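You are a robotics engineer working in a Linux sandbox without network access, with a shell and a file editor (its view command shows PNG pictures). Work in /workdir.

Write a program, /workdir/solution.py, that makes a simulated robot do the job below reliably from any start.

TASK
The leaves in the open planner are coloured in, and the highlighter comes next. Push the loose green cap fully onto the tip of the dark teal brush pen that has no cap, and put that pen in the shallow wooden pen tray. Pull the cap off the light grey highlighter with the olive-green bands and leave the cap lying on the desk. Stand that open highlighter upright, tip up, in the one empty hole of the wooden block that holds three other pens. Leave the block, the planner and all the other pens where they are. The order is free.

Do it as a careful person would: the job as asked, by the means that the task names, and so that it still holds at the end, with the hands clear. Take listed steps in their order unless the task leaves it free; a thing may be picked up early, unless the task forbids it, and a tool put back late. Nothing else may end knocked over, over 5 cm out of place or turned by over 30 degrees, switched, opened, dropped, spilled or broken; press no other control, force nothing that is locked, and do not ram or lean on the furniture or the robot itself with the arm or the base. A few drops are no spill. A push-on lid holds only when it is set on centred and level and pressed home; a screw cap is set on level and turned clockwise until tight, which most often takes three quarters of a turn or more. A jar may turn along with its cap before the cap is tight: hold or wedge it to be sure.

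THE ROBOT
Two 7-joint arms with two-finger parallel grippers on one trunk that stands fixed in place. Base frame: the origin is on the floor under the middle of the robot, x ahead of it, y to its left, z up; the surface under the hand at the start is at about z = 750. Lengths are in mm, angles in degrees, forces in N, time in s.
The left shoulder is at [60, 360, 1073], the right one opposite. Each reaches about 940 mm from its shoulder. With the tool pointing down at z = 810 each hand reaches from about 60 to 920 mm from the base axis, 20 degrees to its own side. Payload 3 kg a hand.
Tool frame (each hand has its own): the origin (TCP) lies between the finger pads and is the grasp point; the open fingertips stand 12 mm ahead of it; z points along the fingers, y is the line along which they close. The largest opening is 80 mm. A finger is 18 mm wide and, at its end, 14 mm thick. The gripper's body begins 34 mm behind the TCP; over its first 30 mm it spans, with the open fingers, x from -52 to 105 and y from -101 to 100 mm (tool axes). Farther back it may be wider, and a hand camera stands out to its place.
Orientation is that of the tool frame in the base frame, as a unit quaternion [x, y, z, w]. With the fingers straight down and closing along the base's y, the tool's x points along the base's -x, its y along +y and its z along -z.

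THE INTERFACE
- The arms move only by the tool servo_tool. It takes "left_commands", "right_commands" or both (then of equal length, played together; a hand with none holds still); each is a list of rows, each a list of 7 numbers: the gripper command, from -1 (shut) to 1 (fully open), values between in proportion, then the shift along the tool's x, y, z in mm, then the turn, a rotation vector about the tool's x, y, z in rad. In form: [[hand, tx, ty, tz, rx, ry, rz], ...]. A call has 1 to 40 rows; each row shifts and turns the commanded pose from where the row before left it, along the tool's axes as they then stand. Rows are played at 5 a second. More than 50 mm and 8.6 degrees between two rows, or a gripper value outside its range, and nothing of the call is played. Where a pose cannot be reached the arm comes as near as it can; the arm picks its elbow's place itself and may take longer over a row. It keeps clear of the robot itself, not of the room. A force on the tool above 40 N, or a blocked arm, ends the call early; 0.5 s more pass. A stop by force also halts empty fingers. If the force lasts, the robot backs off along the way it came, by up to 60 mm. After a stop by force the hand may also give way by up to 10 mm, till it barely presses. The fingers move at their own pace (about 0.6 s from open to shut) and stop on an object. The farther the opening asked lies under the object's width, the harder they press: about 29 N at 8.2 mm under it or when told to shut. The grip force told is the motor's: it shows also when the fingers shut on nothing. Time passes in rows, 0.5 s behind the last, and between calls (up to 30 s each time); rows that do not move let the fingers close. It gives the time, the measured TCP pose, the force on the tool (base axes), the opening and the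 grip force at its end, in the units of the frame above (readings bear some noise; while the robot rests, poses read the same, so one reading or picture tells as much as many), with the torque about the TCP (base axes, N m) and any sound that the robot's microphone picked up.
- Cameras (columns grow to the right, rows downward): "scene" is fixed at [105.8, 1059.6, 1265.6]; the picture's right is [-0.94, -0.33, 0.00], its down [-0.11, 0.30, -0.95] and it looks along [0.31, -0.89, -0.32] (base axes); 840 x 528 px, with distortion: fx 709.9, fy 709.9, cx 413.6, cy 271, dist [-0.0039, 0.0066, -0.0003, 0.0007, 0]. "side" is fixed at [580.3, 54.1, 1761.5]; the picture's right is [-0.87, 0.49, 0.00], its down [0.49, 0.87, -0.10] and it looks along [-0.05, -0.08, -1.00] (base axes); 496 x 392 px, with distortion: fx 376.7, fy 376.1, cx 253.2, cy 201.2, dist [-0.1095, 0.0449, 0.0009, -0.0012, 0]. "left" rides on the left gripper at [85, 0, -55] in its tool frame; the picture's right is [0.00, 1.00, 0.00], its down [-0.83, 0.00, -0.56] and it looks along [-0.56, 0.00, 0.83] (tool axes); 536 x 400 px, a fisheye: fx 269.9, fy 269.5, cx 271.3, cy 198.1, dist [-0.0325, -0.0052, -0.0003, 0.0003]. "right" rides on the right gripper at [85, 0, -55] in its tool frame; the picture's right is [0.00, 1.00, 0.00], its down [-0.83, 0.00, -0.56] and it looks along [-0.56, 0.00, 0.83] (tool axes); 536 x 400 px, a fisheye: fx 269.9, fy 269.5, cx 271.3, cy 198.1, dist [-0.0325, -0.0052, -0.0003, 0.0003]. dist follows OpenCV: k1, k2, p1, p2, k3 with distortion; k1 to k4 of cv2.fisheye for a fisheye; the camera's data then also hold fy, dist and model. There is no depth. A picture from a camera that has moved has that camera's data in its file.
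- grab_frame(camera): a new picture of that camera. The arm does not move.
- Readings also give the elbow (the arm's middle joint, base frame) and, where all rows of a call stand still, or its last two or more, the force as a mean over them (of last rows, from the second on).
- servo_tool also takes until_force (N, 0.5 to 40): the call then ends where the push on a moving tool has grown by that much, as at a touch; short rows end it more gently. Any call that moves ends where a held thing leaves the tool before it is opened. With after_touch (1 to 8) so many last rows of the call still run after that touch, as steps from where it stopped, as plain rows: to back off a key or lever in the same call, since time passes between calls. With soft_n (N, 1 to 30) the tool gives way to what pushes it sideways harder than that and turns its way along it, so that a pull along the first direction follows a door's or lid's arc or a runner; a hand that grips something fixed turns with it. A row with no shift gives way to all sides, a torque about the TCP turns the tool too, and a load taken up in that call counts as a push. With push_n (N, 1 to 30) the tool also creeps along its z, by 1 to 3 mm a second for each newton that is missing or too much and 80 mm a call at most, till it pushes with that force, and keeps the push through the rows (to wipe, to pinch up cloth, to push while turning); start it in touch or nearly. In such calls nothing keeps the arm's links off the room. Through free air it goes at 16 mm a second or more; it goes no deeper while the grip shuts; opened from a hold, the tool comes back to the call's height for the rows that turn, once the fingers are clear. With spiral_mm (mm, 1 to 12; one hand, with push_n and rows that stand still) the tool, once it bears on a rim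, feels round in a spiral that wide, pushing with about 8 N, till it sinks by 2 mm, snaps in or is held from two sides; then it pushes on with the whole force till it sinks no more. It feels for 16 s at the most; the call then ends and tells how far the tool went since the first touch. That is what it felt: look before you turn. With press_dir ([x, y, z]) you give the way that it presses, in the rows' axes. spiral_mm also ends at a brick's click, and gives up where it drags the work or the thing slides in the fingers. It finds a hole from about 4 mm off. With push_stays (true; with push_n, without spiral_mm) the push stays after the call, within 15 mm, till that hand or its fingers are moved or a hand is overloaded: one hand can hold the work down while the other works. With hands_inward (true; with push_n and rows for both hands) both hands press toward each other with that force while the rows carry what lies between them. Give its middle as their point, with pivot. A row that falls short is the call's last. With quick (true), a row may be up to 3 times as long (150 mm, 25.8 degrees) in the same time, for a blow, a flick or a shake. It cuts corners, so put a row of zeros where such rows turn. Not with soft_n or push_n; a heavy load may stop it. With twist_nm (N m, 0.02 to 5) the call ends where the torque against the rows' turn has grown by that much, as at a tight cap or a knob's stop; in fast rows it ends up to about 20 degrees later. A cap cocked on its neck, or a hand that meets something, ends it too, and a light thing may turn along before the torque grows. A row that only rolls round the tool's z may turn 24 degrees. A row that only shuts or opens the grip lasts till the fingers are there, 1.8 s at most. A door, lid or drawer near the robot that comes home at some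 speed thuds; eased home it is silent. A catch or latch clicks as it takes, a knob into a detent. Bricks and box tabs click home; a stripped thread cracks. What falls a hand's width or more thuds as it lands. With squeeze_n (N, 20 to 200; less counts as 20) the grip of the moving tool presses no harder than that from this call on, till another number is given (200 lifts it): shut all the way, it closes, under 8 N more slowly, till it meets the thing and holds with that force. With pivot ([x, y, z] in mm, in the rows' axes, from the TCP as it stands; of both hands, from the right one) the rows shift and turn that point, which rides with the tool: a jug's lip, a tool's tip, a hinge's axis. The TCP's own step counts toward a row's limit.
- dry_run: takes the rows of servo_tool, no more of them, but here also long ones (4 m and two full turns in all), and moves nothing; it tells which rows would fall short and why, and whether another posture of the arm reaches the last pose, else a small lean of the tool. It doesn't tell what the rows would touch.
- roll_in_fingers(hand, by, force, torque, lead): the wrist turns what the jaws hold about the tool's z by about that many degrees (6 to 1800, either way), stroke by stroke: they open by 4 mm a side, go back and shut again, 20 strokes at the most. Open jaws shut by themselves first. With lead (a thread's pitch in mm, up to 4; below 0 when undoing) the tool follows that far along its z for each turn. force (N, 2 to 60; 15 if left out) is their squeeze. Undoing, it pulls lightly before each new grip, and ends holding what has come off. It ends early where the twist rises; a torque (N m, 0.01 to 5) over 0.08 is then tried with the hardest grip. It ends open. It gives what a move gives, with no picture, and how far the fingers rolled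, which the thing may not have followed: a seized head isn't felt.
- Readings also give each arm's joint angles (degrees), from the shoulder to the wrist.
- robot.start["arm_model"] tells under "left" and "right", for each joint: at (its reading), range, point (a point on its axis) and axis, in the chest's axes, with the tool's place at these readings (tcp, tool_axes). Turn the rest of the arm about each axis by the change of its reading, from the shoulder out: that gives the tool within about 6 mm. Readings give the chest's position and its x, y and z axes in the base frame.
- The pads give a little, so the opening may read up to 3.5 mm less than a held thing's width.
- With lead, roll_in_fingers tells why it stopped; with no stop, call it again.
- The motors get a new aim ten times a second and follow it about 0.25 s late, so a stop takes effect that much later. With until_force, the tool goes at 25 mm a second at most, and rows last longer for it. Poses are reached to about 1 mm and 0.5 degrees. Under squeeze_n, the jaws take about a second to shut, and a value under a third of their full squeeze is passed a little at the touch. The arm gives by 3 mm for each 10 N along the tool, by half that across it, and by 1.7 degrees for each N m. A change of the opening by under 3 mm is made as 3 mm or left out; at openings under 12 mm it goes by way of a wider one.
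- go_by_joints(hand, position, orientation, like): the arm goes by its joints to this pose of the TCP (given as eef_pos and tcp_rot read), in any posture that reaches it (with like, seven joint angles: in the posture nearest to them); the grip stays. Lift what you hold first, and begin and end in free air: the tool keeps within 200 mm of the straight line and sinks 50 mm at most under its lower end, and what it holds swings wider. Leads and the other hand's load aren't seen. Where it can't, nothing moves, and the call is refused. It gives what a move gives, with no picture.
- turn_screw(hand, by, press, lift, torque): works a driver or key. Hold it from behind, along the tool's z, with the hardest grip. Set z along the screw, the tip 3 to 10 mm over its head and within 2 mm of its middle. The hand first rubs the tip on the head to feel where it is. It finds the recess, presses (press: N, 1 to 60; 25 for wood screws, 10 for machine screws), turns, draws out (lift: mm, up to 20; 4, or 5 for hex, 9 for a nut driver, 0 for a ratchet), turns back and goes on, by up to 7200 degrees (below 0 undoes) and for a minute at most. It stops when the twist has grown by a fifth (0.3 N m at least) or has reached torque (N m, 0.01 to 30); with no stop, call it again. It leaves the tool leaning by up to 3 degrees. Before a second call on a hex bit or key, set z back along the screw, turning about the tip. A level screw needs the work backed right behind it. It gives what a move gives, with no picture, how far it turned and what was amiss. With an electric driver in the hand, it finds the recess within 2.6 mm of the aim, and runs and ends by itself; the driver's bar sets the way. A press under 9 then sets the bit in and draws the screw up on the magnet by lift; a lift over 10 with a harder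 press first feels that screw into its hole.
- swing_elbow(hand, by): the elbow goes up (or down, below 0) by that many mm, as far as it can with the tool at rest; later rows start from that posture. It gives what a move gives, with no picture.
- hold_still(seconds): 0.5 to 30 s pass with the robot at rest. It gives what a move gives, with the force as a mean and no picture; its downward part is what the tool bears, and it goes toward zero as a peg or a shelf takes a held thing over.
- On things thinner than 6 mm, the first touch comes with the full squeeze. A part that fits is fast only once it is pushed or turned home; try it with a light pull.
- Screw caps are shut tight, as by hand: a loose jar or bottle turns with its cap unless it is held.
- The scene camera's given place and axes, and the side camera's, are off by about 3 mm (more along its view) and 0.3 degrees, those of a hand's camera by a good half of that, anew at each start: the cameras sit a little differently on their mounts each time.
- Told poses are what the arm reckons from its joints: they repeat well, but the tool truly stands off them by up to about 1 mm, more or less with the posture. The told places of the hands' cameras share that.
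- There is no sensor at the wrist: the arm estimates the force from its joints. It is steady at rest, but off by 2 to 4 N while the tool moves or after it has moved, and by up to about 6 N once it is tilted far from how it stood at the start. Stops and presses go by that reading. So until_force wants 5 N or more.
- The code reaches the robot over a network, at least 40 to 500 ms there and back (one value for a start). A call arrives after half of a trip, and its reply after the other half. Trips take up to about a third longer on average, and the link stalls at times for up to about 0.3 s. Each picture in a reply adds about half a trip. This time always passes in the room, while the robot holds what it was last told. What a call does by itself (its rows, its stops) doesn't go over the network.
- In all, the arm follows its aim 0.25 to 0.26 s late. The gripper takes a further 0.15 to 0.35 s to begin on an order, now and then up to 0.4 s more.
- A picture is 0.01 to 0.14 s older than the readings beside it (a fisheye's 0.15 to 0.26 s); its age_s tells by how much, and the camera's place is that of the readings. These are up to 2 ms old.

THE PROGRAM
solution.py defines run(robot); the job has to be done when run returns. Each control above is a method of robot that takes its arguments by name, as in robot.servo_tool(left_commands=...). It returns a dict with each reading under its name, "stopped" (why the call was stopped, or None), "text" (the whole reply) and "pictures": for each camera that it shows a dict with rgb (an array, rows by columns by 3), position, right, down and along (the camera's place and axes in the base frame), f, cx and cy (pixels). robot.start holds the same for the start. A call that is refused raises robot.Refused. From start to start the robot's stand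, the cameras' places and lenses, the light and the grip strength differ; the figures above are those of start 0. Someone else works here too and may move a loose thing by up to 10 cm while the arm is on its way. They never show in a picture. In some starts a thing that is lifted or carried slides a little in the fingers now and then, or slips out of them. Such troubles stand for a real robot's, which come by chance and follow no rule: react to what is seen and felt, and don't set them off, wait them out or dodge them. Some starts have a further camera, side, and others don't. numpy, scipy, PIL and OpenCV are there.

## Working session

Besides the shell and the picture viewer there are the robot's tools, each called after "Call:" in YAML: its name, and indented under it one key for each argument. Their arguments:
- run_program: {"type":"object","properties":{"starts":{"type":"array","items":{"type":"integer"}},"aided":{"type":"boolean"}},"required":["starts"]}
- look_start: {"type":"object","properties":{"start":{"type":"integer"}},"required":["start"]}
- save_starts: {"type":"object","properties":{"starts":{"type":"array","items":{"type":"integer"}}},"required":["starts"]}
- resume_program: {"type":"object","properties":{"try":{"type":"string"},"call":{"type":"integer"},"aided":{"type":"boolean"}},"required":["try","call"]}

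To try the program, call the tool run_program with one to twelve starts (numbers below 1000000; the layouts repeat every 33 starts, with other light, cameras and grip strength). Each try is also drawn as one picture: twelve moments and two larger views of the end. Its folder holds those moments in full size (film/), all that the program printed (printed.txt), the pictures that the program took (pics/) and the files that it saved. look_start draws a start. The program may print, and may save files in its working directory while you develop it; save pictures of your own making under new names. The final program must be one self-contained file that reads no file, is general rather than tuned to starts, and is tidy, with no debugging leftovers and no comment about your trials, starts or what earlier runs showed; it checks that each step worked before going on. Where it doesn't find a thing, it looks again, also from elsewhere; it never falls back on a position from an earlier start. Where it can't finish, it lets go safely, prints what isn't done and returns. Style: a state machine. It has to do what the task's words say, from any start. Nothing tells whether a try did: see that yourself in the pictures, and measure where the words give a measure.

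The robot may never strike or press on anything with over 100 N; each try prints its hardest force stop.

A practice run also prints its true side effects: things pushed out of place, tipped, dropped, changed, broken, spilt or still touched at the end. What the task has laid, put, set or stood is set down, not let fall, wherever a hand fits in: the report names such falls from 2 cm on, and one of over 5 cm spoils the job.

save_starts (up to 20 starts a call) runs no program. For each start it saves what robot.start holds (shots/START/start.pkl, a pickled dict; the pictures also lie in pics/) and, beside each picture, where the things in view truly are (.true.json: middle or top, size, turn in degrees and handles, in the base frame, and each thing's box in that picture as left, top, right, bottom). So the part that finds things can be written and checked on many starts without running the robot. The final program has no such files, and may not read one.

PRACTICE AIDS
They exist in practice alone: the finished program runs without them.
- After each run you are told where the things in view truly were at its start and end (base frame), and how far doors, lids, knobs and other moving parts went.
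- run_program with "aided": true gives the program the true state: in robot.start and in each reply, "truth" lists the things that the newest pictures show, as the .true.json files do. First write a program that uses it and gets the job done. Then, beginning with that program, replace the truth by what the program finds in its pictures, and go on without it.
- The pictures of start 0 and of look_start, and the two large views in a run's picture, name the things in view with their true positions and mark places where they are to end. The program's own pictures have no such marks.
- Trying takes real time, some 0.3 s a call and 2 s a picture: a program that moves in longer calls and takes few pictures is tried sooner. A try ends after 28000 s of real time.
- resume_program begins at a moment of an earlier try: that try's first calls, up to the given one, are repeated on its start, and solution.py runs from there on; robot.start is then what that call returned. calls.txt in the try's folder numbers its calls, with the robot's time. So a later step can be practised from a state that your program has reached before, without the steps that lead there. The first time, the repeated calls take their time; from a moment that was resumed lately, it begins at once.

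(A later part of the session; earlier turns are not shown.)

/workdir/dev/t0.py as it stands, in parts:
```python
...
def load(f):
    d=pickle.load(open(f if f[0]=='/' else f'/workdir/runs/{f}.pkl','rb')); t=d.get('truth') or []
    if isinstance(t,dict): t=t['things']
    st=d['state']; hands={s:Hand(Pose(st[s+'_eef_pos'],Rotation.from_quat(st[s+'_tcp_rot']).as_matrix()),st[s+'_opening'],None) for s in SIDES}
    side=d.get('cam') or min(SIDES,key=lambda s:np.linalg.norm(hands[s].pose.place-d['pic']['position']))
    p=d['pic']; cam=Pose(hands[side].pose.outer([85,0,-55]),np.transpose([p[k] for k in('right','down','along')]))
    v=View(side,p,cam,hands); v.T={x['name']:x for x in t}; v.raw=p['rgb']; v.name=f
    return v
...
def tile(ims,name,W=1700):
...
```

```bash
cd /workdir && cat dev/lib1.py dev/ex5.py
```

```text
import numpy as np, cv2, json, pickle
from scipy.spatial.transform import Rotation as Rot
UP=np.array([0,0,1.])
DOWN=np.diag([1.,-1,-1])
SH={'left':np.array([60,360.]),'right':np.array([60,-360.])}
def unit(v):
    v=np.asarray(v,float); return v/np.linalg.norm(v)
def att(h,pitch=0,lean=0):
    return Rot.from_euler('ZXY',[h,lean,-pitch],degrees=True).as_matrix()@DOWN
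def angles(hand,p,R):
    h,l,q=Rot.from_matrix(R@DOWN).as_euler('ZXY',degrees=True)
    d=p[:2]-SH[hand]; mid=np.degrees(np.arctan2(d[1],d[0]))+(135 if hand=='left' else 225)
    if q<-45: mid=270 if hand=='left' else 90
    return np.array([mid+(h-mid+180)%360-180,-q,l])
class Rig:
    def __init__(s,robot):
        s.r=robot; s.last=robot.start; s.grip={h:min(1,robot.start[h+'_opening']/40-1) if robot.start[h+'_finger_force']<5 else -1 for h in('left','right')}; s.truth={}; s.note(robot.start); s.n=0
    def note(s,rep):
        if 'left_eef_pos' in rep: s.last=rep
        tr=rep.get('truth') or []
        if isinstance(tr,dict): tr=tr['things']
        for t in tr: s.truth[t['name']]=t
        for l in rep.get('text','').split('\n'):
            if l.startswith('heard'): print('   ',l)
        return rep
    def pose(s,h):
        return np.array(s.last[h+'_eef_pos'],float),Rot.from_quat(s.last[h+'_tcp_rot']).as_matrix()
    def rows(s,h,p,R,n):
        p0,R0=s.pose(h); a0=angles(h,p0,R0); a1=angles(h,p,R); out=[]; Rk=R0
        for k in range(1,n+1):
            Rn=att(*(a0+(a1-a0)*k/n))
            out.append([s.grip[h],*(Rk.T@(p-p0)/n),*Rot.from_matrix(Rk.T@Rn).as_rotvec()]); Rk=Rn
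        return [[float(x) for x in r] for r in out]
    def move(s,step=35,deg=7.5,still=0,**kw):
        T={h:kw.pop(h) for h in('left','right') if h in kw}
        T={h:(np.array(p,float),R) for h,(p,R) in T.items()}
        n=1
        for h,(p,R) in T.items():
            p0,R0=s.pose(h); n=max(n,int(np.ceil(np.linalg.norm(p-p0)/step)),int(np.ceil(np.linalg.norm(angles(h,p,R)-angles(h,p0,R0))/deg)))
        rows={h:s.rows(h,p,R,n)+[[s.grip[h],0,0,0,0,0,0]]*still for h,(p,R) in T.items()}
        for k in range(0,n+still,40):
            rep=s.note(s.r.servo_tool(**{h+'_commands':r[k:k+40] for h,r in rows.items()},**kw))
            if rep['stopped']: print('STOP',rep['stopped'][:50]); break
        for h,(p,R) in T.items():
            p0,R0=s.pose(h); print(' mv',rep['time_s'],h[0],np.round(p),'err',np.round(p0-p,1),round(np.degrees(Rot.from_matrix(R0.T@R).magnitude()),1),'F',rep[h+'_force'],'o',rep[h+'_opening'],'q',np.round(rep[h+'_joint angles']).astype(int))
        return rep
    def shift(s,h,d,**kw):
        p,R=s.pose(h); return s.move(**{h:(p+d,R)},**kw)
    def jaws(s,h,mm,n=5,**kw):
        s.grip[h]=float(np.clip(mm/40-1,-1,1))
        rep=s.note(s.r.servo_tool(**{h+'_commands':[[s.grip[h],0,0,0,0,0,0]]*n},**kw))
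        print(' jaws',h,mm,rep[h+'_opening'],rep[h+'_finger_force'],rep[h+'_force'],rep['stopped'])
        return rep
    def snap(s,cam,name):
        rep=s.note(s.r.grab_frame(camera=cam))
        pickle.dump(dict(pic=rep['pictures'][cam],cam=cam,truth=rep.get('truth'),state={k:v for k,v in s.last.items() if k not in('pictures','truth')}),open(name+'.pkl','wb'))
        return rep['pictures'][cam]
def axis_of(t,near):
    a=np.radians(t['yaw']+90); e=np.radians(90-t['tilt']); v=np.array([np.cos(a)*np.cos(e),np.sin(a)*np.cos(e),np.sin(e)])
    return v*np.sign(v@near)
def show(g,*names):
    for n in names:
        t=g.truth.get(n); print('   TRUTH',n,t and (t.get('centre'),t.get('yaw'),t.get('tilt')))
def hd(v): return np.degrees(np.arctan2(v[1],v[0]))
def hv(a): return np.array([np.cos(np.radians(a)),np.sin(np.radians(a)),0])
def pick(g,h,name,near,s,tag,slope=0,opening=24):
    t=g.truth[name]; c=np.array(t['centre'],float); a=hv(t['yaw']+90); a*=np.sign(a@hv(near)); az=hd(a)
    g.grip[h]=1
    g.move(**{h:(np.r_[np.minimum(c[0]-a[0]*40,740),c[1]-a[1]*40,930],att(az))}); g.snap(h,tag+'_far')
    t=g.truth[name]; c2=np.array(t['centre'],float)
    if np.linalg.norm(c2-c)>2: print('MOVED',name,c,c2,t['yaw'])
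    c=c2; a=hv(t['yaw']+90); a*=np.sign(a@hv(near)); az=hd(a)
    g.move(**{h:(c+[0,0,75]-a*15,att(az))}); g.snap(h,tag+'_near')
    t=g.truth[name]; c2=np.array(t['centre'],float)
    if np.linalg.norm(c2-c)>2: print('MOVED',name,c,c2,t['yaw'])
    c=c2; a=hv(t['yaw']+90); a*=np.sign(a@hv(near)); az=hd(a)
    R=att(az,slope); p=c+R[:,0]*s; z=R[:,2]
    g.grip[h]=opening/40-1
    g.move(**{h:(p-z*30,R)},still=1); g.snap(h,tag+'_hover')
    g.move(**{h:(p-z*12,R)},step=10)
    rep=g.move(**{h:(p-z*1,R)},step=1,until_force=5)
    if rep['stopped']: g.shift(h,-z*0.3)
    g.jaws(h,0,n=6)
    p1,R1=g.pose(h); inhand=R1.T@(c-p1); print('in hand',np.round(inhand,1))
    g.shift(h,UP*40,step=10); g.snap(h,tag+'_held'); show(g,name)
    return inhand
def job(robot):
    g=Rig(robot)
    g.move(left=([560,170,1020],att(180)),right=([600,-180,1020],att(180)))
    g.snap('left','ovL');g.snap('right','ovR');g.snap('scene','ovS')
    off=np.array(g.truth["marker stand's hole"]['top'])-[570,256,0]; off[2]=0
    g.truth.setdefault('sage pen cap',dict(centre=np.array([720,49,767.])+off,yaw=151,tilt=90))
    for n in('olive highlighter cap','sage brush pen','olive highlighter'): print(n,n in g.truth)
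    spot=np.array([655,-150,750])+off
    g.move(left=([520,330,1000],att(180)))
    ip=pick(g,'right','sage brush pen',103,35,'pen',slope=8)
    g.move(right=([620,-300,960],att(90)))
    ic=pick(g,'left','sage pen cap',61,5,'cap')
    g.shift('left',UP*150)
    g.move(left=([580,280,1000],att(270)))
    g.move(left=([580,250,1010],att(270,90)),right=([620,-300,940],att(90,90)))
    RR=att(90,90);RL=att(270,90)
    # rear end at spot
    rear=ip+[-89.5,0,0]; P=spot-RR@rear
    g.move(right=(P+UP*10,RR)); g.snap('right','penup');show(g,'sage brush pen')
    g.move(right=(P-UP*4,RR),step=1,until_force=5)
    pr,Rr=g.pose('right'); tip=pr+Rr@(ip+[89.5,0,0]); print('tip',tip)
    mouth=ic+[-24,0,0]; Q=tip-RL@mouth
    g.move(left=(Q+[0,70,50],RL)); g.snap('left','j0L');g.snap('right','j0R')
    g.move(left=(Q+[0,0,16],RL),step=20);g.move(left=(Q+[0,0,16],RL)); g.snap('left','j1L');g.snap('right','j1R');show(g,'sage brush pen','sage pen cap')
    d=np.array(g.truth['sage brush pen']['centre'])-g.truth['sage pen cap']['centre'];d[2]=0; print('truth off',d)
    g.move(left=(Q+[0,0,3],RL),step=20); g.snap('left','j2L');g.snap('right','j2R');show(g,'sage brush pen','sage pen cap')
    g.move(left=(Q+[0,0,-42],RL),step=1.5,until_force=5); g.snap('right','j3R');show(g,'sage brush pen','sage pen cap')
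    g.jaws('left',26); g.shift('left',UP*40,step=15); g.jaws('left',0); g.shift('left',RL[:,2]*(ic[2]-1))
    g.snap('right','j4R');g.snap('left','j4L');show(g,'sage brush pen','sage pen cap')
    g.shift('left',-UP*20,step=1,until_force=5)
    for k in range(8):
        rep=g.shift('left',-UP*0.8,still=2)
        if rep['left_force'][2]>24 or rep['stopped']: break
    g.shift('left',UP*20,step=10); g.snap('right','j5R');show(g,'sage brush pen','sage pen cap')
    g.move(left=(Q+[0,120,50],RL)); g.move(left=([580,250,1010],RL),right=([620,-300,940],RR))
    g.grip['left']=1
    g.move(left=([580,280,1000],att(270)),right=([620,-300,960],att(90)))
    T=np.array([500,-150,755.])+off
    lane=T+[0,-72,6]; R=att(180); cen=ip+[5,0,0]
    g.move(right=(lane+[60,0,200],R)); g.snap('right','tray1')
    g.move(right=(lane-R@cen+UP*90,R)); g.snap('right','tray2')
    g.move(right=(lane-R@cen+UP*16,R),step=20)
    g.move(right=(lane-R@cen-UP*4,R),step=1,until_force=5)
    g.jaws('right',22); g.shift('right',UP*40,step=15); g.grip['right']=1; g.move(right=(lane+[60,0,170],R)); g.snap('right','tray3');show(g,'sage brush pen','sage pen cap')
    g.move(right=([620,-300,960],att(90)))
    ih=pick(g,'left','olive highlighter',180,18,'hl')
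    g.shift('left',UP*190)
    g.move(left=([580,280,1000],att(270)))
    g.grip['right']=-0.25
    g.move(left=([580,250,1010],RL),right=([620,-300,940],RR))
    J=spot+UP*125
    g.move(left=(J+UP*130,RL));g.move(left=(J,RL))
    C=J+RL@(ih+[56,0,0]); P=C-RR[:,2]*4
    g.move(right=(P-RR[:,2]*50,RR)); g.snap('left','u0L');g.snap('right','u0R');show(g,'olive highlighter','olive highlighter cap')
    g.move(right=(P,RR),step=15); g.jaws('right',0,n=6)
    g.shift('right',UP*14,step=1.5); g.shift('right',UP*26,step=8); g.snap('left','u1L');g.snap('right','u1R');show(g,'olive highlighter','olive highlighter cap')
    g.move(right=([620,-300,960],RR),left=(J+UP*140,RL))
    H=np.array(g.truth["marker stand's hole"]['top'],float)
    g.move(left=([H[0],H[1]+90,1020],RL),right=([620,-300,960],att(90)))
    R=att(180)
    g.move(right=(spot+UP*100,R)); g.snap('right','lay0')
    g.move(right=(spot+UP*22,R),step=25);g.move(right=(spot+UP*8,R),step=1,until_force=5); g.jaws('right',26); g.shift('right',UP*40,step=15); g.grip['right']=1
    g.move(right=(spot+UP*120,R)); g.snap('right','lay1');show(g,'olive highlighter cap')
    top=np.array([H[0],H[1],808.]); rear=ih+[-62,0,0]; Q=top-RL@rear
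    g.move(left=(Q+[35,85,10],RL)); g.snap('left','b0L')
    g.move(left=(Q+[-35,85,10],RL)); g.snap('left','b1L')
    g.move(right=([470,-50,1000],att(205,-30)))
    g.move(right=(top-hv(25)*125+UP*165,att(205,-30)))
    g.move(left=(Q+UP*6,RL),step=20); g.move(left=(Q+UP*6,RL)); g.snap('left','b2L');g.snap('right','b2R');show(g,'olive highlighter')
    g.move(left=(Q-UP*6,RL),step=1,until_force=5)
    g.move(left=(Q-UP*58,RL),step=2,until_force=5); g.snap('right','b3R')
    g.jaws('left',22); g.shift('left',-RL[:,2]*60,step=15); g.grip['left']=1; g.shift('left',UP*80); g.snap('left','b4L');g.snap('right','b4R');show(g,'olive highlighter')

def run(robot):
    import traceback
    try: job(robot)
    except Exception: print(traceback.format_exc())
    print(' '*1500)
```

View /workdir/start0/pics/000_side.png

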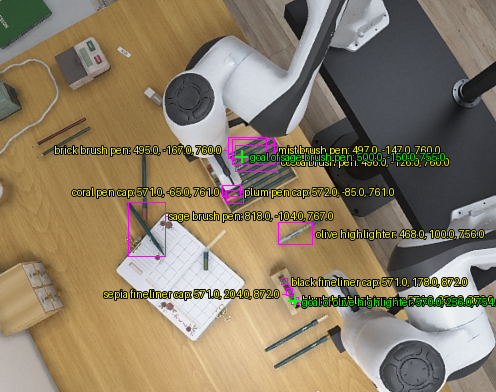

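```bash
cd /workdir && cat dev/t0.py dev/mock.py dev/kin.py && ls runs runs/011_start6 runs/012_start12 && cat runs/011_start6/printed.txt | cut -c1-200 | head -120
```

```text
import sys,pickle,glob,time,json,os
src=''.join(open(f'/workdir/src/{p}.py').read() for p in('p0_head','p1_vision','p2_find') if os.path.exists(f'/workdir/src/{p}.py'))
exec(compile(src,'src','exec'))
np.set_printoptions(precision=2,suppress=True,linewidth=170)
def load(f):
    d=pickle.load(open(f if f[0]=='/' else f'/workdir/runs/{f}.pkl','rb')); t=d.get('truth') or []
    if isinstance(t,dict): t=t['things']
    st=d['state']; hands={s:Hand(Pose(st[s+'_eef_pos'],Rotation.from_quat(st[s+'_tcp_rot']).as_matrix()),st[s+'_opening'],None) for s in SIDES}
    side=d.get('cam') or min(SIDES,key=lambda s:np.linalg.norm(hands[s].pose.place-d['pic']['position']))
    p=d['pic']; cam=Pose(hands[side].pose.outer([85,0,-55]),np.transpose([p[k] for k in('right','down','along')]))
    v=View(side,p,cam,hands); v.T={x['name']:x for x in t}; v.raw=p['rgb']; v.name=f
    return v
def shot(k,side):
    d=pickle.load(open(f'/workdir/shots/{k}/start.pkl','rb')); t=json.load(open(f'/workdir/shots/{k}/pics/000_{side}.true.json'))
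    pickle.dump(dict(state=d,pic=d['pictures'][side],cam=side,truth=t),open('/tmp/x%d.pkl'%os.getpid(),'wb')); v=load('/tmp/x%d.pkl'%os.getpid()); v.name=f'{k}/{side}'; return v
def draw(v,sights,sc=3,pad=14,box=None,text=''):
    P=np.vstack([s.edges.pixels for s in sights if len(s.edges.pixels)] or [np.array([[200,200.],[300,300]])])
    x0,y0=np.maximum(P.min(0)-pad,0).astype(int); x1,y1=(P.max(0)+pad).astype(int)
    if box: x0,y0,x1,y1=box
    im=cv2.resize(np.ascontiguousarray(v.raw[y0:y1,x0:x1,::-1]),None,fx=sc,fy=sc,interpolation=cv2.INTER_CUBIC)
    im=(255*(im/255.)**0.75).astype(np.uint8)
    for s in sights:
        Q=v.project((carrier(v,s.guess)*s.pose).outer(s.edges.points))
        for q,p in zip(Q,s.edges.pixels):
            cv2.circle(im,tuple(int(k) for k in (p-[x0,y0]+.5)*sc),1,(0,255,255),-1)
            cv2.circle(im,tuple(int(k) for k in (q-[x0,y0]+.5)*sc),1,(0,0,255),-1)
    cv2.putText(im,text,(2,12),0,0.4,(255,0,255),1)
    return im
def tile(ims,name,W=1700):
    rows=[[]];w=0
    for i in ims:
        if w+i.shape[1]>W and rows[-1]: rows.append([]);w=0
        rows[-1].append(i);w+=i.shape[1]+2
    R=[]
    for r in rows:
        H=max(i.shape[0] for i in r); x=np.hstack([np.pad(i,((0,H-i.shape[0]+2),(0,2),(0,0))) for i in r]); R.append(x)
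    W=max(r.shape[1] for r in R); cv2.imwrite(f'/workdir/view/{name}.png',np.vstack([np.pad(r,((0,0),(0,W-r.shape[1]),(0,0))) for r in R]))
LIE=(5,5,5,0,4,5); HELD=(5,0.8,3,0,5,0.5)
def cases(k):
    r=f'011_start{k}/'
    out=[]
    def lying(f,shape,name,az,sl=0):
        v=load(r+f)
        if name in v.T: out.append((v,Guess(shape,Pose(v.T[name]['centre'],attitude(az,sl)),LIE)))
    def held(f,*items):
        v=load(r+f)
        for shape,hand,x,z in items: out.append((v,Guess(shape,Pose((x,0,z)),HELD,hand)))
    for f in('pen_far','pen_near','ovR'): lying(f,PEN,'sage brush pen',106,8)
    for f in('cap_far','cap_near'): lying(f,PEN_CAP,'sage pen cap',61)
    for f in('hl_far','hl_near'): lying(f,CAPPED_MARKER,'olive highlighter',180)
    lying('lay1',MARKER_CAP,'olive highlighter cap',180)
    lying('tray3',CAPPED_PEN,'sage brush pen',180)
    P=(PEN,'right',-35,6);C=(PEN_CAP,'left',-5,8);M=(CAPPED_MARKER,'left',-18,6);O=(MARKER,'left',-18,6)
    held('pen_held',P);held('cap_held',C);held('hl_held',M)
    for f in('j0L','j0R','j1R','j2R','j2L'): held(f,P,C)
    held('j5R',(CAPPED_PEN,'right',-35,6));held('tray2',(CAPPED_PEN,'right',-35,6))
    held('u0L',M);held('u0R',M);held('b0L',O);held('b2L',O);held('b2R',O);held('lay0',(MARKER_CAP,'right',0,4))
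    return out
import pickle,json,numpy as np,sys,os,runpy
from scipy.spatial.transform import Rotation as Rot
class Mock:
    class Refused(Exception): pass
    def __init__(s,k=0):
        s.start=pickle.load(open(f'/workdir/shots/{k}/start.pkl','rb'));s.st=dict(s.start)
        tr=[]
        for c in('scene','left','right','side'):
            f=f'/workdir/shots/{k}/pics/000_{c}.true.json'
            if os.path.exists(f):
                t=json.load(open(f)); tr+=t['things'] if isinstance(t,dict) else t
        s.start['truth']=tr
    def servo_tool(s,**kw):
        for h in('left','right'):
            rows=kw.get(h+'_commands')
            if not rows: continue
            assert 1<=len(rows)<=40
            p=np.array(s.st[h+'_eef_pos'],float);R=Rot.from_quat(s.st[h+'_tcp_rot']).as_matrix()
            for r in rows:
                assert -1<=r[0]<=1 and np.linalg.norm(r[1:4])<=50 and np.degrees(np.linalg.norm(r[4:]))<=8.6,r
                p=p+R@r[1:4];R=R@Rot.from_rotvec(r[4:]).as_matrix()
            s.st[h+'_eef_pos']=list(p);s.st[h+'_tcp_rot']=list(Rot.from_matrix(R).as_quat());s.st[h+'_opening']=max(10,rows[-1][0]*40+40)
        return dict(s.st,stopped=None,text='',pictures={})
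    def grab_frame(s,camera): return dict(pictures={camera:s.start['pictures'][camera]},text='')
os.makedirs('/tmp/mock',exist_ok=True);f=os.path.abspath(sys.argv[1]);os.chdir('/tmp/mock')
runpy.run_path(f)['run'](Mock())
import numpy as np,pickle
from scipy.spatial.transform import Rotation as Rot
from lib0 import frame,down,unit
D=pickle.load(open('/workdir/shots/0/start.pkl','rb'))
CH=np.array([0,0,1073.])
def rod(a,t):
    K=np.array([[0,-a[2],a[1]],[a[2],0,-a[0]],[-a[1],a[0],0]]);return np.eye(3)+np.sin(t)*K+(1-np.cos(t))*K@K
class Arm:
    def __init__(s,h):
        m=D['arm_model'][h]; s.at=np.radians(m['at']); s.rng=np.radians(m['range']); s.pt=np.array(m['point'])+CH; s.ax=np.array([unit(a) for a in m['axis']]); s.tcp=np.array(m['tcp'])+CH; s.R0=np.array(m['tool_axes']).T
    def fk(s,q):
        R=np.eye(3);t=np.zeros(3);P=[];A=[]
        for i in range(7):
            p=R@s.pt[i]+t;a=R@s.ax[i];P.append(p);A.append(a)
            Q=rod(a,q[i]-s.at[i]);R=Q@R;t=Q@(t-p)+p
        return R@s.tcp+t,R@s.R0,np.array(P),np.array(A)
    def ik(s,p,R,q,it=60):
        q=q.copy();mid=s.rng.mean(1);half=np.ptp(s.rng,axis=1)/2
        for k in range(it):
            pp,RR,P,A=s.fk(q);e=np.r_[(p-pp)/300,Rot.from_matrix(R@RR.T).as_rotvec()]
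            J=np.vstack([np.cross(A,pp-P).T/300,A.T]);Ji=J.T@np.linalg.inv(J@J.T+1e-3*np.eye(6))
            g=-((q-mid)/half)**7*0.3
            dq=Ji@e+(np.eye(7)-Ji@J)@g*(k<it-4);q=np.clip(q+dq*min(1,.2/max(1e-9,abs(dq).max())),s.rng[:,0],s.rng[:,1])
        return q,np.linalg.norm(e[:3])*300,np.degrees(np.linalg.norm(e[3:]))
    def path(s,poses,q=None):
        q=s.at.copy() if q is None else q
        for p,R in poses:
            p0,R0,_,_=s.fk(q);rv=Rot.from_matrix(R0.T@R).as_rotvec()
            for f in np.linspace(0,1,13)[1:]:
                q,e,a=s.ik(p0+f*(np.array(p)-p0),R0@Rot.from_rotvec(f*rv).as_matrix(),q,10 if f<1 else 30)
        P=s.fk(q)[2]
        print('   q',np.round(np.degrees(q)),'err',round(e,1),round(a,1),'elbow',np.round(P[3]),'wrist',np.round(P[4]))
        return q
L,Rr=Arm('left'),Arm('right')
runs:
003_start0
004_start0
005_start0
006_start0
007_start1
007_start2
007_start3
007_start4
007_start5
007_start6
008_start2
008_start6
009_start0
010_start10
010_start6
010_start7
010_start8
011_start10
011_start6
011_start7
011_start8
012_start11
012_start12
012_start13
012_start14
012_start15
012_start16
012_start18
012_start33

runs/011_start6:
b0L.pkl
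b1L.pkl
b2L.pkl
b2R.pkl
b3R.pkl
b4L.pkl
b4R.pkl
calls.txt
cap_far.pkl
cap_held.pkl
cap_hover.pkl
cap_near.pkl
film
film.png
hl_far.pkl
hl_held.pkl
hl_hover.pkl
hl_near.pkl
j0L.pkl
j0R.pkl
j1L.pkl
j1R.pkl
j2L.pkl
j2R.pkl
j3R.pkl
j4L.pkl
j4R.pkl
j5R.pkl
lay0.pkl
lay1.pkl
ovL.pkl
ovR.pkl
ovS.pkl
pen_far.pkl
pen_held.pkl
pen_hover.pkl
pen_near.pkl
penup.pkl
pics
printed.txt
solution.py
tray1.pkl
tray2.pkl
tray3.pkl
u0L.pkl
u0R.pkl
u1L.pkl
u1R.pkl

runs/012_start12:
c_block.pkl
c_other.pkl
c_pen.pkl
c_rose.pkl
c_spot.pkl
calls.txt
film
film.png
pics
printed.txt
s1L.pkl
s1R.pkl
s2L.pkl
s2R.pkl
solution.py
 mv 1.6 l [ 560.  170. 1020.] err [-0.6 -0.8  0.3] 0.1 F [-1.0, 1.2, 0.7] o 80.0 q [ 10   1  11 125   0  54  21]
 mv 1.6 r [ 600. -180. 1020.] err [-0.2  0.2 -0.5] 0.1 F [-0.4, 0.9, 2.4] o 80.0 q [ 10   7   9 118  -1  55  19]
olive highlighter cap False
sage brush pen True
olive highlighter True
 mv 3.4 l [ 520.  330. 1000.] err [-0.3  1.5 -0.1] 0.2 F [-0.3, -0.1, -0.6] o 80.0 q [  2 -10   2 141   0  49   3]
 mv 6.2 r [ 740. -143.  930.] err [ 0.9  0.7 -0.6] 0.4 F [-0.1, 0.9, 2.1] o 80.0 q [19 38 -2 85  2 57 94]
 mv 7.8 r [ 821. -119.  842.] err [-0.9 -0.4  0.2] 0.5 F [0.5, 1.1, 2.1] o 80.0 q [18 67 -2 45  2 68 94]
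 mv 9.1 r [811. -74. 802.] err [ 0.4  0.2 -0.7] 0.4 F [2.8, 0.4, 4.1] o 24.3 q [18 74  2 39  6 66 94]
 mv 10.1 r [811. -72. 784.] err [ 0.  -0.   0.7] 0.2 F [0.1, -0.1, 1.4] o 24.3 q [18 77  2 36  6 66 94]
STOP stopped in row 11 (right hand): the force on the t
 mv 12.9 r [810. -70. 773.] err [ 1.2 -0.   4.8] 0.2 F [0.7, 0.8, 3.0] o 24.3 q [19 81  2 30  6 68 94]
 mv 13.7 r [811. -70. 778.] err [-1.2 -0.4 -0.2] 0.0 F [1.7, 1.0, 2.8] o 24.3 q [19 79  2 34  7 67 94]
 jaws right 0 9.3 22.4 [1.5, 0.8, 2.4] None
in hand [-35.1   0.    6.1]
 mv 17.8 r [810. -71. 818.] err [0.1 0.3 0.4] 0.0 F [-1.0, 0.6, 3.1] o 9.3 q [19 72  2 40  7 67 93]
   TRUTH sage brush pen ([818.0, -104.0, 807.0], 17.0, 82)
 mv 21.2 r [ 620. -300.  960.] err [ 0.5  1.3 -0.5] 0.3 F [-0.2, 1.3, 1.2] o 9.3 q [ 14  11  -8 122   2  47  95]
 mv 25.2 l [730. -14. 930.] err [-0.4  0.3 -0.1] 0.2 F [-0.7, 0.6, -0.2] o 80.0 q [ 18  52  19  63 -16  68 -90]
MOVED sage pen cap [754.  18. 767.] [753.  20. 767.] 145.0
 mv 26.5 l [744.   8. 842.] err [0.6 0.3 0.9] 0.2 F [-0.6, 1.4, 0.5] o 80.0 q [ 16  58  18  64 -17  60 -91]
 mv 27.7 l [756.  24. 797.] err [ 0.   0.1 -1.3] 0.2 F [0.3, 1.6, -0.3] o 24.3 q [ 16  64  16  60 -18  58 -92]
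 mv 28.9 l [756.  24. 779.] err [-0.7 -0.4  1.3] 0.2 F [0.8, 0.9, -0.5] o 24.3 q [ 16  66  16  60 -18  57 -92]
STOP stopped in row 9 (left hand): the force on the too
 mv 31.2 l [756.  24. 768.] err [0.3 0.  6.9] 0.2 F [-0.1, 0.1, 0.5] o 24.3 q [ 16  66  16  59 -18  57 -92]
 mv 31.9 l [756.  24. 775.] err [ 0.   0.  -0.3] 0.0 F [-0.2, 0.2, 0.6] o 24.3 q [ 16  66  16  59 -18  57 -92]
 jaws left 0 12.2 21.9 [0.1, 0.0, 0.2] None
in hand [-5.2 -0.3  7.9]
 mv 35.5 l [756.  24. 815.] err [-0.3  0.   0.1] 0.0 F [-1.1, 1.2, -0.8] o 12.2 q [ 16  62  17  61 -17  59 -92]
   TRUTH sage pen cap ([753.0, 20.0, 807.0], 153.0, 94)
 mv 37.1 l [756.  24. 965.] err [-0.4  0.2  0. ] 0.2 F [-0.3, 0.3, -0.1] o 12.2 q [ 15  51  19  58 -15  73 -93]
 mv 43.5 l [ 580.  280. 1000.] err [ 2.   1.  -0.3] 0.5 F [0.3, 0.6, -1.3] o 12.2 q [ 18   1  -9 128   0  50  98]
 mv 47.3 l [ 580.  250. 1010.] err [-0.4 -0.6 -0.2] 0.4 F [-3.8, 0.4, 0.8] o 12.2 q [ -1  20 -11 124  83 100  36]
 mv 47.3 r [ 620. -300.  940.] err [ 0.2 -0.2  0.6] 0.2 F [4.8, -0.5, 3.9] o 9.3 q [-18  35   2 111  76  98  34]
 mv 48.9 r [ 655. -156.  885.] err [-1.3 -0.2 -0.4] 0.2 F [3.0, 0.4, 4.2] o 9.3 q [ -9  44  10 105  85  86  32]
   TRUTH sage brush pen ([654.0, -150.0, 849.0], 30.0, 0)
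STOP stopped in row 11 (right hand): the force on the t
 mv 51.7 r [ 655. -156.  871.] err [-0.3 -0.3  4.6] 0.3 F [3.3, -0.2, 5.7] o 9.3 q [ -9  46  10 104  85  85  31]
tip [ 654.7936492  -150.38340914  929.59334973]
 mv 54.3 l [ 655.  -72. 1009.] err [0.1 0.6 0.7] 0.3 F [-0.7, 2.1, -0.8] o 12.2 q [ 20  35   4 100 105  72  43]
 mv 55.8 l [ 655. -142.  975.] err [-0.2 -0.6 -0.8] 0.2 F [-2.2, 0.7, 0.0] o 12.2 q [ 24  44   6  90 108  67  42]
 mv 56.6 l [ 655. -142.  975.] err [-0.   1.2  0.5] 0.2 F [-1.9, -0.2, -0.7] o 12.2 q [ 24  44   6  90 108  67  42]
   TRUTH sage brush pen ([654.0, -151.0, 840.0], 30.0, 0)
   TRUTH sage pen cap ([655.0, -149.0, 970.0], -64.0, 4)
truth off [-1. -2.  0.]
 mv 57.5 l [ 655. -142.  962.] err [-0.1 -0.7  0.3] 0.0 F [-2.3, 1.4, -2.2] o 12.2 q [ 24  45   7  89 108  67  41]
   TRUTH sage brush pen ([654.0, -151.0, 840.0], 30.0, 0)
   TRUTH sage pen cap ([655.0, -151.0, 957.0], -64.0, 4)
STOP stopped in row 24 (left hand): the force on the to
 mv 63.1 l [ 655. -142.  917.] err [-0.4 -1.2 11. ] 0.0 F [-1.4, 3.8, 0.6] o 12.2 q [ 24  49   7  88 108  68  38]
   TRUTH sage brush pen ([654.0, -151.0, 840.0], 30.0, 0)
   TRUTH sage pen cap ([654.0, -151.0, 923.0], -64.0, 4)
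 jaws left 26 25.9 0.0 [-1.4, 3.7, 0.7] None
 mv 66.2 l [ 654. -144.  968.] err [ 0.5  0.7 -0.2] 0.0 F [-1.3, 1.5, -1.4] o 25.9 q [ 23  45   8  90 107  66  41]
 jaws left 0 0.0 17.3 [-1.3, 1.5, -1.4] None
 mv 69.0 l [ 655. -150.  968.] err [ 0.  -0.5  0.1] 0.0 F [-2.1, 1.4, -0.7] o 0.0 q [ 24  45   8  89 107  66  41]
   TRUTH sage brush pen ([654.0, -151.0, 840.0], 30.0, 0)
   TRUTH sage pen cap ([655.0, -150.0, 916.0], -65.0, 0)
 mv 73.7 l [ 655. -150.  948.] err [-0.1  0.7  1.3] 0.1 F [-0.3, 0.3, 2.2] o 0.0 q [ 23  47   8  88 108  66  40]
 mv 74.8 l [ 654. -150.  948.] err [ 0.1 -0.2  0.7] 0.2 F [-0.3, 0.4, 3.9] o 0.0 q [ 23  47   8  88 108  66  40]
 mv 76.0 l [ 655. -150.  948.] err [ 0.2 -0.3  0.8] 0.1 F [-0.4, 0.5, 5.2] o 0.0 q [ 23  47   8  88 108  66  40]
 mv 77.2 l [ 655. -150.  948.] err [0.  0.  0.8] 0.1 F [-0.4, 0.5, 5.2] o 0.0 q [ 23  47   8  88 108  66  40]
 mv 78.3 l [ 655. -150.  948.] err [ 0.3 -0.5  0.7] 0.0 F [-0.3, 0.5, 6.7] o 0.0 q [ 23  48   8  88 108  66  40]
 mv 79.5 l [ 655. -151.  948.] err [-0.1  0.3  0.7] 0.2 F [-0.5, 0.3, 8.5] o 0.0 q [ 23  48   8  88 108  66  40]
 mv 80.7 l [ 655. -150.  948.] err [ 0.5 -0.6  0.7] 0.2 F [-1.1, 1.0, 10.0] o 0.0 q [ 23  48   8  87 108  66  40]
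 mv 81.9 l [ 656. -151.  948.] err [0.  0.  0.8] 0.0 F [-1.1, 1.0, 9.8] o 0.0 q [ 23  48   8  87 108  66  40]
 mv 83.1 l [ 656. -151.  948.] err [-0.2  0.1  0.8] 0.1 F [-1.2, 1.9, 11.3] o 0.0 q [ 23  48   8  88 108  66  40]
 mv 84.0 l [ 655. -151.  969.] err [-0.8  1.5 -7.5] 0.5 F [-0.5, 3.2, -1.7] o 0.0 q [ 23  46   8  88 107  66  41]
   TRUTH sage brush pen ([654.0, -151.0, 840.0], 30.0, 0)
   TRUTH sage pen cap ([655.0, -151.0, 916.0], -66.0, 0)
 mv 85.5 l [ 655.  -22. 1009.] err [-0.5 -1.5 -0.1] 0.1 F [-0.7, -0.2, 0.1] o 0.0 q [ 15  32   4 104 102  76  42]
 mv 87.8 l [ 580.  250. 1010.] err [ 1.   1.4 -0.7] 0.0 F [-2.2, 2.4, 1.2] o 0.0 q [ -5  20  -8 124  82  99  35]
 mv 87.8 r [ 620. -300.  940.] err [-0.4  0.4  0.4] 0.0 F [4.3, 0.1, 5.6] o 9.3 q [-19  35   4 111  75  97  34]
 mv 90.9 l [ 580.  280. 1000.] err [ 0.4 -0.3 -0.2] 0.5 F [0.4, 0.6, 0.2] o 80.0 q [ 13   1  -4 128   0  50  98]
 mv 90.9 r [ 620. -300.  960.] err [ 0.2  0.  -0.8] 0.2 F [-1.6, 0.1, 2.7] o 9.3 q [ 12  10  -7 123   2  47  95]
 mv 94.1 r [ 560. -222.  961.] err [-0.5  0.4  0.2] 0.3 F [-0.9, 0.4, 0.7] o 9.3 q [ 12   4   3 132   0  45  16]
 mv 95.6 r [ 470. -222.  857.] err [-0.8 -0.7 -0.4] 0.3 F [0.1, 1.4, -0.1] o 9.3 q [ 14   5   4 150  -1  24  19]
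 mv 97.1 r [ 470. -222.  783.] err [0.4 0.1 0.4] 0.2 F [2.5, -0.4, 1.1] o 9.3 q [ 15  19   3 148  -4  13  21]
STOP stopped in row 18 (right hand): the force on the t
 mv 101.3 r [ 470. -222.  763.] err [0.9 0.5 4.3] 0.4 F [1.0, 2.0, 1.4] o 9.3 q [ 16  22   2 148  -4  11  22]
 jaws right 22 22.4 0.0 [0.7, 1.7, 1.1] None
 mv 104.4 r [ 471. -222.  807.] err [-0.4  0.1 -0.7] 0.3 F [-1.0, 0.5, 1.8] o 22.4 q [ 14  14   4 149  -3  16  20]
 mv 106.0 r [ 560. -222.  931.] err [-0.3 -0.6  1.5] 0.4 F [-2.3, 1.9, 2.1] o 80.0 q [ 12   6   4 133   0  40  16]
   TRUTH sage brush pen ([506.0, -222.0, 760.0], 90.0, 90)
   TRUTH sage pen cap ([429.0, -221.0, 761.0], 89.0, 91)
 mv 109.0 r [ 620. -300.  960.] err [ 0.2  0.9 -0.2] 0.2 F [0.6, 2.1, -0.1] o 80.0 q [ 13  10  -6 123   1  47  95]
 mv 112.0 l [508. 100. 930.] err [-0.2 -0.2  1.3] 0.1 F [-0.6, 0.7, 2.4] o 80.0 q [ 21   7   9 133  -2  40  31]
 mv 113.2 l [483. 100. 831.] err [ 0.1  0.7 -0.2] 0.3 F [-0.1, 0.8, 0.7] o 80.0 q [ 23  17   8 138  -6  25  36]
 mv 115.0 l [450. 100. 786.] err [-0.6 -0.4 -0.4] 0.3 F [-0.9, 1.7, 1.3] o 24.3 q [ 26  22   7 142  -8  17  39]
 mv 116.0 l [450. 100. 768.] err [ 0.4  0.1 -0.3] 0.3 F [0.5, 1.9, 0.7] o 24.3 q [ 26  25   6 141  -9  14  40]
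STOP stopped in row 9 (left hand): the force on the too
 mv 118.3 l [450. 100. 757.] err [ 0.1 -0.3  5.3] 0.5 F [1.0, 2.1, 1.1] o 24.3 q [ 27  26   5 141  -9  14  40]
 mv 119.1 l [450. 100. 763.] err [ 0.   0.  -0.3] 0.0 F [1.0, 2.1, 1.3] o 24.3 q [ 27  26   5 141  -9  14  40]
 jaws left 0 10.2 21.8 [0.4, 2.6, 0.7] None
in hand [-17.9   0.3   6.2]
 mv 122.6 l [450. 100. 802.] err [-0.1  0.2  0.3] 0.0 F [1.4, 0.7, -1.6] o 10.2 q [ 25  19   7 142  -7  20  39]
   TRUTH olive highlighter ([468.0, 100.0, 796.0], -90.0, 90)
 mv 124.5 l [450. 100. 993.] err [-0.7  0.2  0.5] 0.0 F [0.1, -0.5, -0.7] o 10.2 q [ 23  -8  10 140   2  48  33]
 mv 127.4 l [ 580.  280. 1000.] err [ 0.4 -1.3  0.8] 0.7 F [-0.9, 0.7, 0.5] o 10.2 q [  8   1   1 128   0  50  98]
 mv 130.8 l [ 580.  250. 1010.] err [ 0.6  0.5 -0.5] 0.5 F [-3.1, 1.1, 0.8] o 10.2 q [ -9  20  -3 124  82  97  35]
 mv 130.8 r [ 620. -300.  940.] err [ 0.3 -0.2  0.6] 0.3 F [2.5, 0.9, 4.0] o 30.4 q [-19  35   4 111  75  97  34]
 mv 133.7 l [ 655. -150. 1005.] err [-1.  -0.1 -0.4] 0.2 F [-0.8, 2.8, -0.2] o 10.2 q [ 19  42  14  90 104  62  43]
 mv 135.2 l [ 655. -150.  875.] err [ 0.2 -0.2 -0.6] 0.4 F [-2.7, 1.5, 0.6] o 10.2 q [ 20  57  12  83 105  65  35]
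 mv 136.4 r [ 655. -210.  913.] err [ 0.2 -0.3 -0.2] 0.5 F [3.7, -0.6, 3.3] o 30.4 q [-13  41   8 106  81  90  34]
   TRUTH olive highlighter ([655.0, -156.0, 857.0], 1.0, 0)
   TRUTH olive highlighter cap ([654.0, -156.0, 913.0], 1.0, 0)
 mv 137.9 r [ 655. -160.  913.] err [ 0.2  0.6 -0.3] 0.0 F [2.0, 2.5, 3.3] o 30.4 q [-10  40  11 107  84  85  34]
 jaws right 0 12.5 21.9 [0.2, 2.0, 4.2] None
    heard: pop
 mv 142.7 r [ 654. -160.  927.] err [0.5 0.1 0.1] 0.1 F [5.4, 1.2, 4.0] o 12.5 q [-10  39  11 108  85  85  34]
 mv 144.0 r [ 655. -159.  953.] err [-0.2  0.2  0.5] 0.0 F [2.8, 0.5, 5.2] o 12.5 q [-11  36  12 109  85  85  36]
   TRUTH olive highlighter ([655.0, -157.0, 857.0], 1.0, 0)
   TRUTH olive highlighter cap ([655.0, -157.0, 953.0], 1.0, 0)
 mv 145.7 l [ 655. -150. 1015.] err [ 0.   1.3 -0.7] 0.0 F [-0.5, 3.4, -2.5] o 10.2 q [ 18  41  15  90 104  62  44]
 mv 145.7 r [ 620. -300.  960.] err [-0.8  0.  -0.3] 0.2 F [4.8, 2.3, 4.6] o 12.5 q [-21  32   5 112  75  97  35]
 mv 149.3 l [ 570.  346. 1020.] err [ 0.1 -0.6 -0.2] 0.2 F [-3.5, 2.6, 1.0] o 10.2 q [-17  22  -6 120  73 106  36]
 mv 149.3 r [ 620. -300.  960.] err [ 0.8 -0.7  0.4] 0.4 F [0.7, -1.2, 0.2] o 12.5 q [ 10  11  -4 122   1  47  96]
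 mv 152.5 r [ 655. -150.  850.] err [ 0.2  0.  -0.4] 0.5 F [-1.3, 1.7, 0.8] o 12.5 q [  9  32  11 109  -9  40  25]
 mv 153.9 r [ 655. -150.  772.] err [-1.3  0.2 -0.4] 0.5 F [-0.6, 0.8, 2.9] o 12.5 q [ 10  41   9 107 -11  33  26]
STOP stopped in row 14 (right hand): the force on the t
```

```bash
cd /workdir && cat dev/t10.py dev/t11.py dev/t12.py dev/ex6.py; python3 - <<'E'
import json
d=json.load(open('shots/0/'+[f for f in __import__('os').listdir('shots/0') if f.endswith('json')][0])) if any(f.endswith('json') for f in __import__('os').listdir('shots/0')) else None
print(__import__('os').listdir('shots/0'), __import__('os').listdir('shots/0/pics'))
E
```

```text
from t9 import *
ims=[]
for k in(6,7,8,10):
  for tag,sh,name in(('pen',PEN,'sage brush pen'),('cap',PEN_CAP,'sage pen cap'),('hl',CAPPED_MARKER,'olive highlighter')):
    V={f:load(f'011_start{k}/{tag}_{f}') for f in('far','near','hover')}
    c=np.array([v.T[name]['centre'] for v in V.values() if name in v.T][-1],float)
    F=scan(V['far'],sh); 
    if not F: print(k,tag,'none'); continue
    s=F[0]; out=f'{k} {tag} far {s.score:.2f} {s.pose.place-c} '
    for f in('near','hover'):
        g=Guess(sh,s.pose,(4,3,8,0,4,3)); n=sight(V[f],g)
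        P=fuse([s._replace(guess=g),n])[sh]
        out+=f'| {f} {n.score:.2f}/{n.share:.1f} {n.pose.place-c} -> {P.place-c} az {azimuth_of(P.axes[:,0]):.1f} sl {np.degrees(np.arcsin(P.axes[2,0])):.1f} '
    print(out)
for k in (12,33):
    v=load(f'012_start{k}/s2R'); c,az=TR[PEN_CAP]; s=sight(v,Guess(PEN_CAP,Pose(np.array(c)+off(k),turn(az*UP)),LIE)); T=tone_of(v)
    print(groups_of(s)); t=sample(T,v.project(s.pose.outer(np.array([(x,0,0) for x in(-20,-12,0,8,16)])))[None])[0]; print('      ',' '.join(f'({x[0]:.2f},{x[1]:.2f},{x[2]:.1f})' for x in t))
    ims.append(draw(v,[s],6,pad=20)); ims.append(np.ascontiguousarray(v.raw[:,:,::-1]))
tile(ims,'a')
from t9 import *
import re
HS=(3,0.8,1.5,0,3,0.5)
def inh(k): return [np.array(x.split(),float) for x in re.findall(r'in hand \[(.*?)\]',open(f'/workdir/runs/011_start{k}/printed.txt').read())]
def fmt(P): return f'({P.place[0]:.1f},{P.place[1]:.1f},{P.place[2]:.1f} p{np.degrees(np.arcsin(-P.axes[2,0])):.1f})'
def L(k,f,loads):
    v=load(f'011_start{k}/{f}')
    for g in loads: v.hands[g.hand]=v.hands[g.hand]._replace(load=g)
    return v
if __name__=='__main__':
 for k in(6,7,8,10):
    ip,ic,ih=inh(k); print('start',k,'true',ip,ic,ih)
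    P=Guess(PEN,Pose((-35,0,6.5)),HS,'right');C=Guess(PEN_CAP,Pose((-5,0,6.5)),HS,'left');M=Guess(CAPPED_MARKER,Pose((-18,0,6.5)),HS,'left');O=M._replace(shape=MARKER);Q=P._replace(shape=CAPPED_PEN)
    out=''
    for f,g in(('pen_held',P),('penup',P),('cap_held',C),('hl_held',M),('u0L',M),('b0L',O),('j5R',Q),('tray2',Q)):
        s=sight(L(k,f,[g]),g); out+=f' {f} {s.score:.2f} {fmt(fuse([s])[g.shape])}'
    print(out)
    S={f:[sight(L(k,f,[P,C]),g) for g in(P,C)] for f in('j0L','j0R','j1L','j1R','j2L','j2R')}
    print('   ',' '.join(f'{f}:'+','.join(f'{s.score:.2f}/{s.share:.1f}' for s in ss) for f,ss in S.items()))
    v=S['j1R'][0].view
    def gap(R): 
        d=(v.hands['left'].pose*R[PEN_CAP]).along(-24)-(v.hands['right'].pose*R[PEN]).along(89); return d
    print('    prior gap',gap({PEN:P.pose,PEN_CAP:C.pose}),'truth',np.array(v.T['sage pen cap']['centre'])-v.T['sage brush pen']['centre']-[0,0,113])
    for fs in(('j1R',),('j1R','j1L'),('j0L','j0R','j1R','j1L'),list(S)):
        R=fuse([s for f in fs for s in S[f] if s.share>0.15 and s.score>0.5]); print('    ',gap(R),fmt(R[PEN]),fmt(R[PEN_CAP]),fs)
from t11 import *
ims=[]
for k in(6,8):
    P=Guess(PEN,Pose((-35,0,6.5)),HS,'right');C=Guess(PEN_CAP,Pose((-5,0,6.5)),HS,'left');M=Guess(CAPPED_MARKER,Pose((-18,0,6.5)),HS,'left');O=M._replace(shape=MARKER);Q=P._replace(shape=CAPPED_PEN)
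    for f,g in(('penup',P),('cap_held',C),('j0L',C),('j2L',C),('j2R',C),('j5R',Q),('b0L',O)):
        v=L(k,f,[g]); s=sight(v,g); T=tone_of(v); print(k,f,'%.2f'%s.score,groups_of(s))
        st=np.array([(a+b)/2 for a,b,_ in g.shape.paints]); placed=carrier(v,g)*s.pose
        t=sample(T,v.project(placed.outer(g.shape._surface(placed.inner(v.camera.place),st,(0,))))[None])[0]; print('      ',' '.join(f'({x[0]:.2f},{x[1]:.2f},{x[2]:.1f})' for x in t))
        if k==8: ims.append(draw(v,[s],2,box=(170,0,370,400),text=f))
tile(ims,'a')
def job(robot):
    g=Rig(robot)
    g.move(left=([540,170,1000],att(180,22)),right=([540,-170,1000],att(180,22)),still=1)
    g.snap('left','s1L');g.snap('right','s1R')
    g.move(left=([720,150,970],att(180,12)),right=([720,-150,970],att(180,12)),still=1)
    g.snap('left','s2L');g.snap('right','s2R')
    off=np.array(g.truth["marker stand's hole"]['top'])-[570,256,0]; off[2]=0
    g.move(left=(off+[600,330,950],att(180)),right=([770,-130+off[1],930],att(107)),still=1)
    g.snap('left','c_other');g.snap('right','c_pen')
    g.move(left=(off+[570,250,970],att(180,10)),right=(off+[700,-210,930],att(60+30)),still=1)
    g.snap('left','c_block');g.snap('right','c_rose')
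    g.move(left=([540,330,1000],att(180)),right=([640,-190,960],att(90,22)),still=1)
    g.snap('right','c_spot')
def run(robot):
    import traceback
    try: job(robot)
    except Exception: print(traceback.format_exc())
    print(' '*1500)
['start.pkl', 'pics'] ['000_scene.png', '000_left.json', '000_left.png', '000_side.true.json', '000_scene.json', '000_scene.true.json', '000_right.true.json', '000_right.png', '000_left.true.json', '000_side.json', '000_right.json', '000_side.png']
```

```bash
cd /workdir/dev && python3 - <<'E'
from t0 import *
ims=[]
for f in ('012_start12/s1L','012_start12/s1R','012_start12/s2L','012_start12/s2R','012_start12/c_block','012_start12/c_spot'):
    v=load(f); ims.append(np.ascontiguousarray(v.raw[:,:,::-1]))
tile(ims,'a')
E
python3 - <<'E'
import json
t=json.load(open('/workdir/shots/0/pics/000_side.true.json'))
t=t['things'] if isinstance(t,dict) else t
for x in t: print({k:v for k,v in x.items() if k!='box'})
E
```

```text
{'name': 'sage brush pen', 'centre': [818.0, -104.0, 767.0], 'size': [10.0, 10.0, 179.0], 'yaw': 13.0, 'tilt': 82, 'foot_top_z': [747.0, 787.0]}
{'name': 'pen tray', 'top': [500.0, -150.0, 755.0], 'size': [240.0, 198.0], 'yaw': -90.0}
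{'name': 'olive highlighter', 'centre': [468.0, 100.0, 756.0], 'size': [11.0, 11.0, 124.0], 'yaw': -90.0, 'tilt': 90, 'foot_top_z': [750.0, 761.0]}
{'name': "marker stand's hole", 'top': [570.0, 256.0, 754.0], 'size': [14.0, 14.0], 'yaw': 90.0}
{'name': 'blush highlighter cap', 'centre': [571.0, 230.0, 872.0], 'size': [14.0, 11.0, 36.0], 'yaw': -180.0, 'tilt': 0, 'foot_top_z': [854.0, 890.0]}
{'name': 'sepia fineliner cap', 'centre': [571.0, 204.0, 872.0], 'size': [14.0, 11.0, 36.0], 'yaw': -180.0, 'tilt': 0, 'foot_top_z': [854.0, 890.0]}
{'name': 'black fineliner cap', 'centre': [571.0, 178.0, 872.0], 'size': [14.0, 11.0, 36.0], 'yaw': -180.0, 'tilt': 0, 'foot_top_z': [854.0, 890.0]}
{'name': 'mist pen cap', 'centre': [572.0, -147.0, 761.0], 'size': [14.0, 12.0, 48.0], 'yaw': -90.0, 'tilt': 90, 'foot_top_z': [755.0, 767.0]}
{'name': 'brick pen cap', 'centre': [570.0, -167.0, 761.0], 'size': [14.0, 12.0, 48.0], 'yaw': -90.0, 'tilt': 90, 'foot_top_z': [755.0, 767.0]}
{'name': 'cocoa pen cap', 'centre': [571.0, -126.0, 761.0], 'size': [14.0, 12.0, 48.0], 'yaw': -90.0, 'tilt': 90, 'foot_top_z': [755.0, 767.0]}
{'name': 'sky pen cap', 'centre': [570.0, -106.0, 761.0], 'size': [14.0, 12.0, 48.0], 'yaw': -90.0, 'tilt': 90, 'foot_top_z': [755.0, 767.0]}
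{'name': 'plum pen cap', 'centre': [572.0, -85.0, 761.0], 'size': [14.0, 12.0, 48.0], 'yaw': -90.0, 'tilt': 90, 'foot_top_z': [755.0, 767.0]}
{'name': 'mist brush pen', 'centre': [497.0, -147.0, 760.0], 'size': [10.0, 10.0, 179.0], 'yaw': -90.0, 'tilt': 90, 'foot_top_z': [755.0, 766.0]}
{'name': 'coral pen cap', 'centre': [571.0, -65.0, 761.0], 'size': [14.0, 12.0, 48.0], 'yaw': -90.0, 'tilt': 90, 'foot_top_z': [755.0, 767.0]}
{'name': 'cocoa brush pen', 'centre': [496.0, -126.0, 760.0], 'size': [10.0, 10.0, 179.0], 'yaw': -90.0, 'tilt': 90, 'foot_top_z': [755.0, 766.0]}
{'name': 'brick brush pen', 'centre': [495.0, -167.0, 760.0], 'size': [10.0, 10.0, 179.0], 'yaw': -90.0, 'tilt': 90, 'foot_top_z': [755.0, 766.0]}
```

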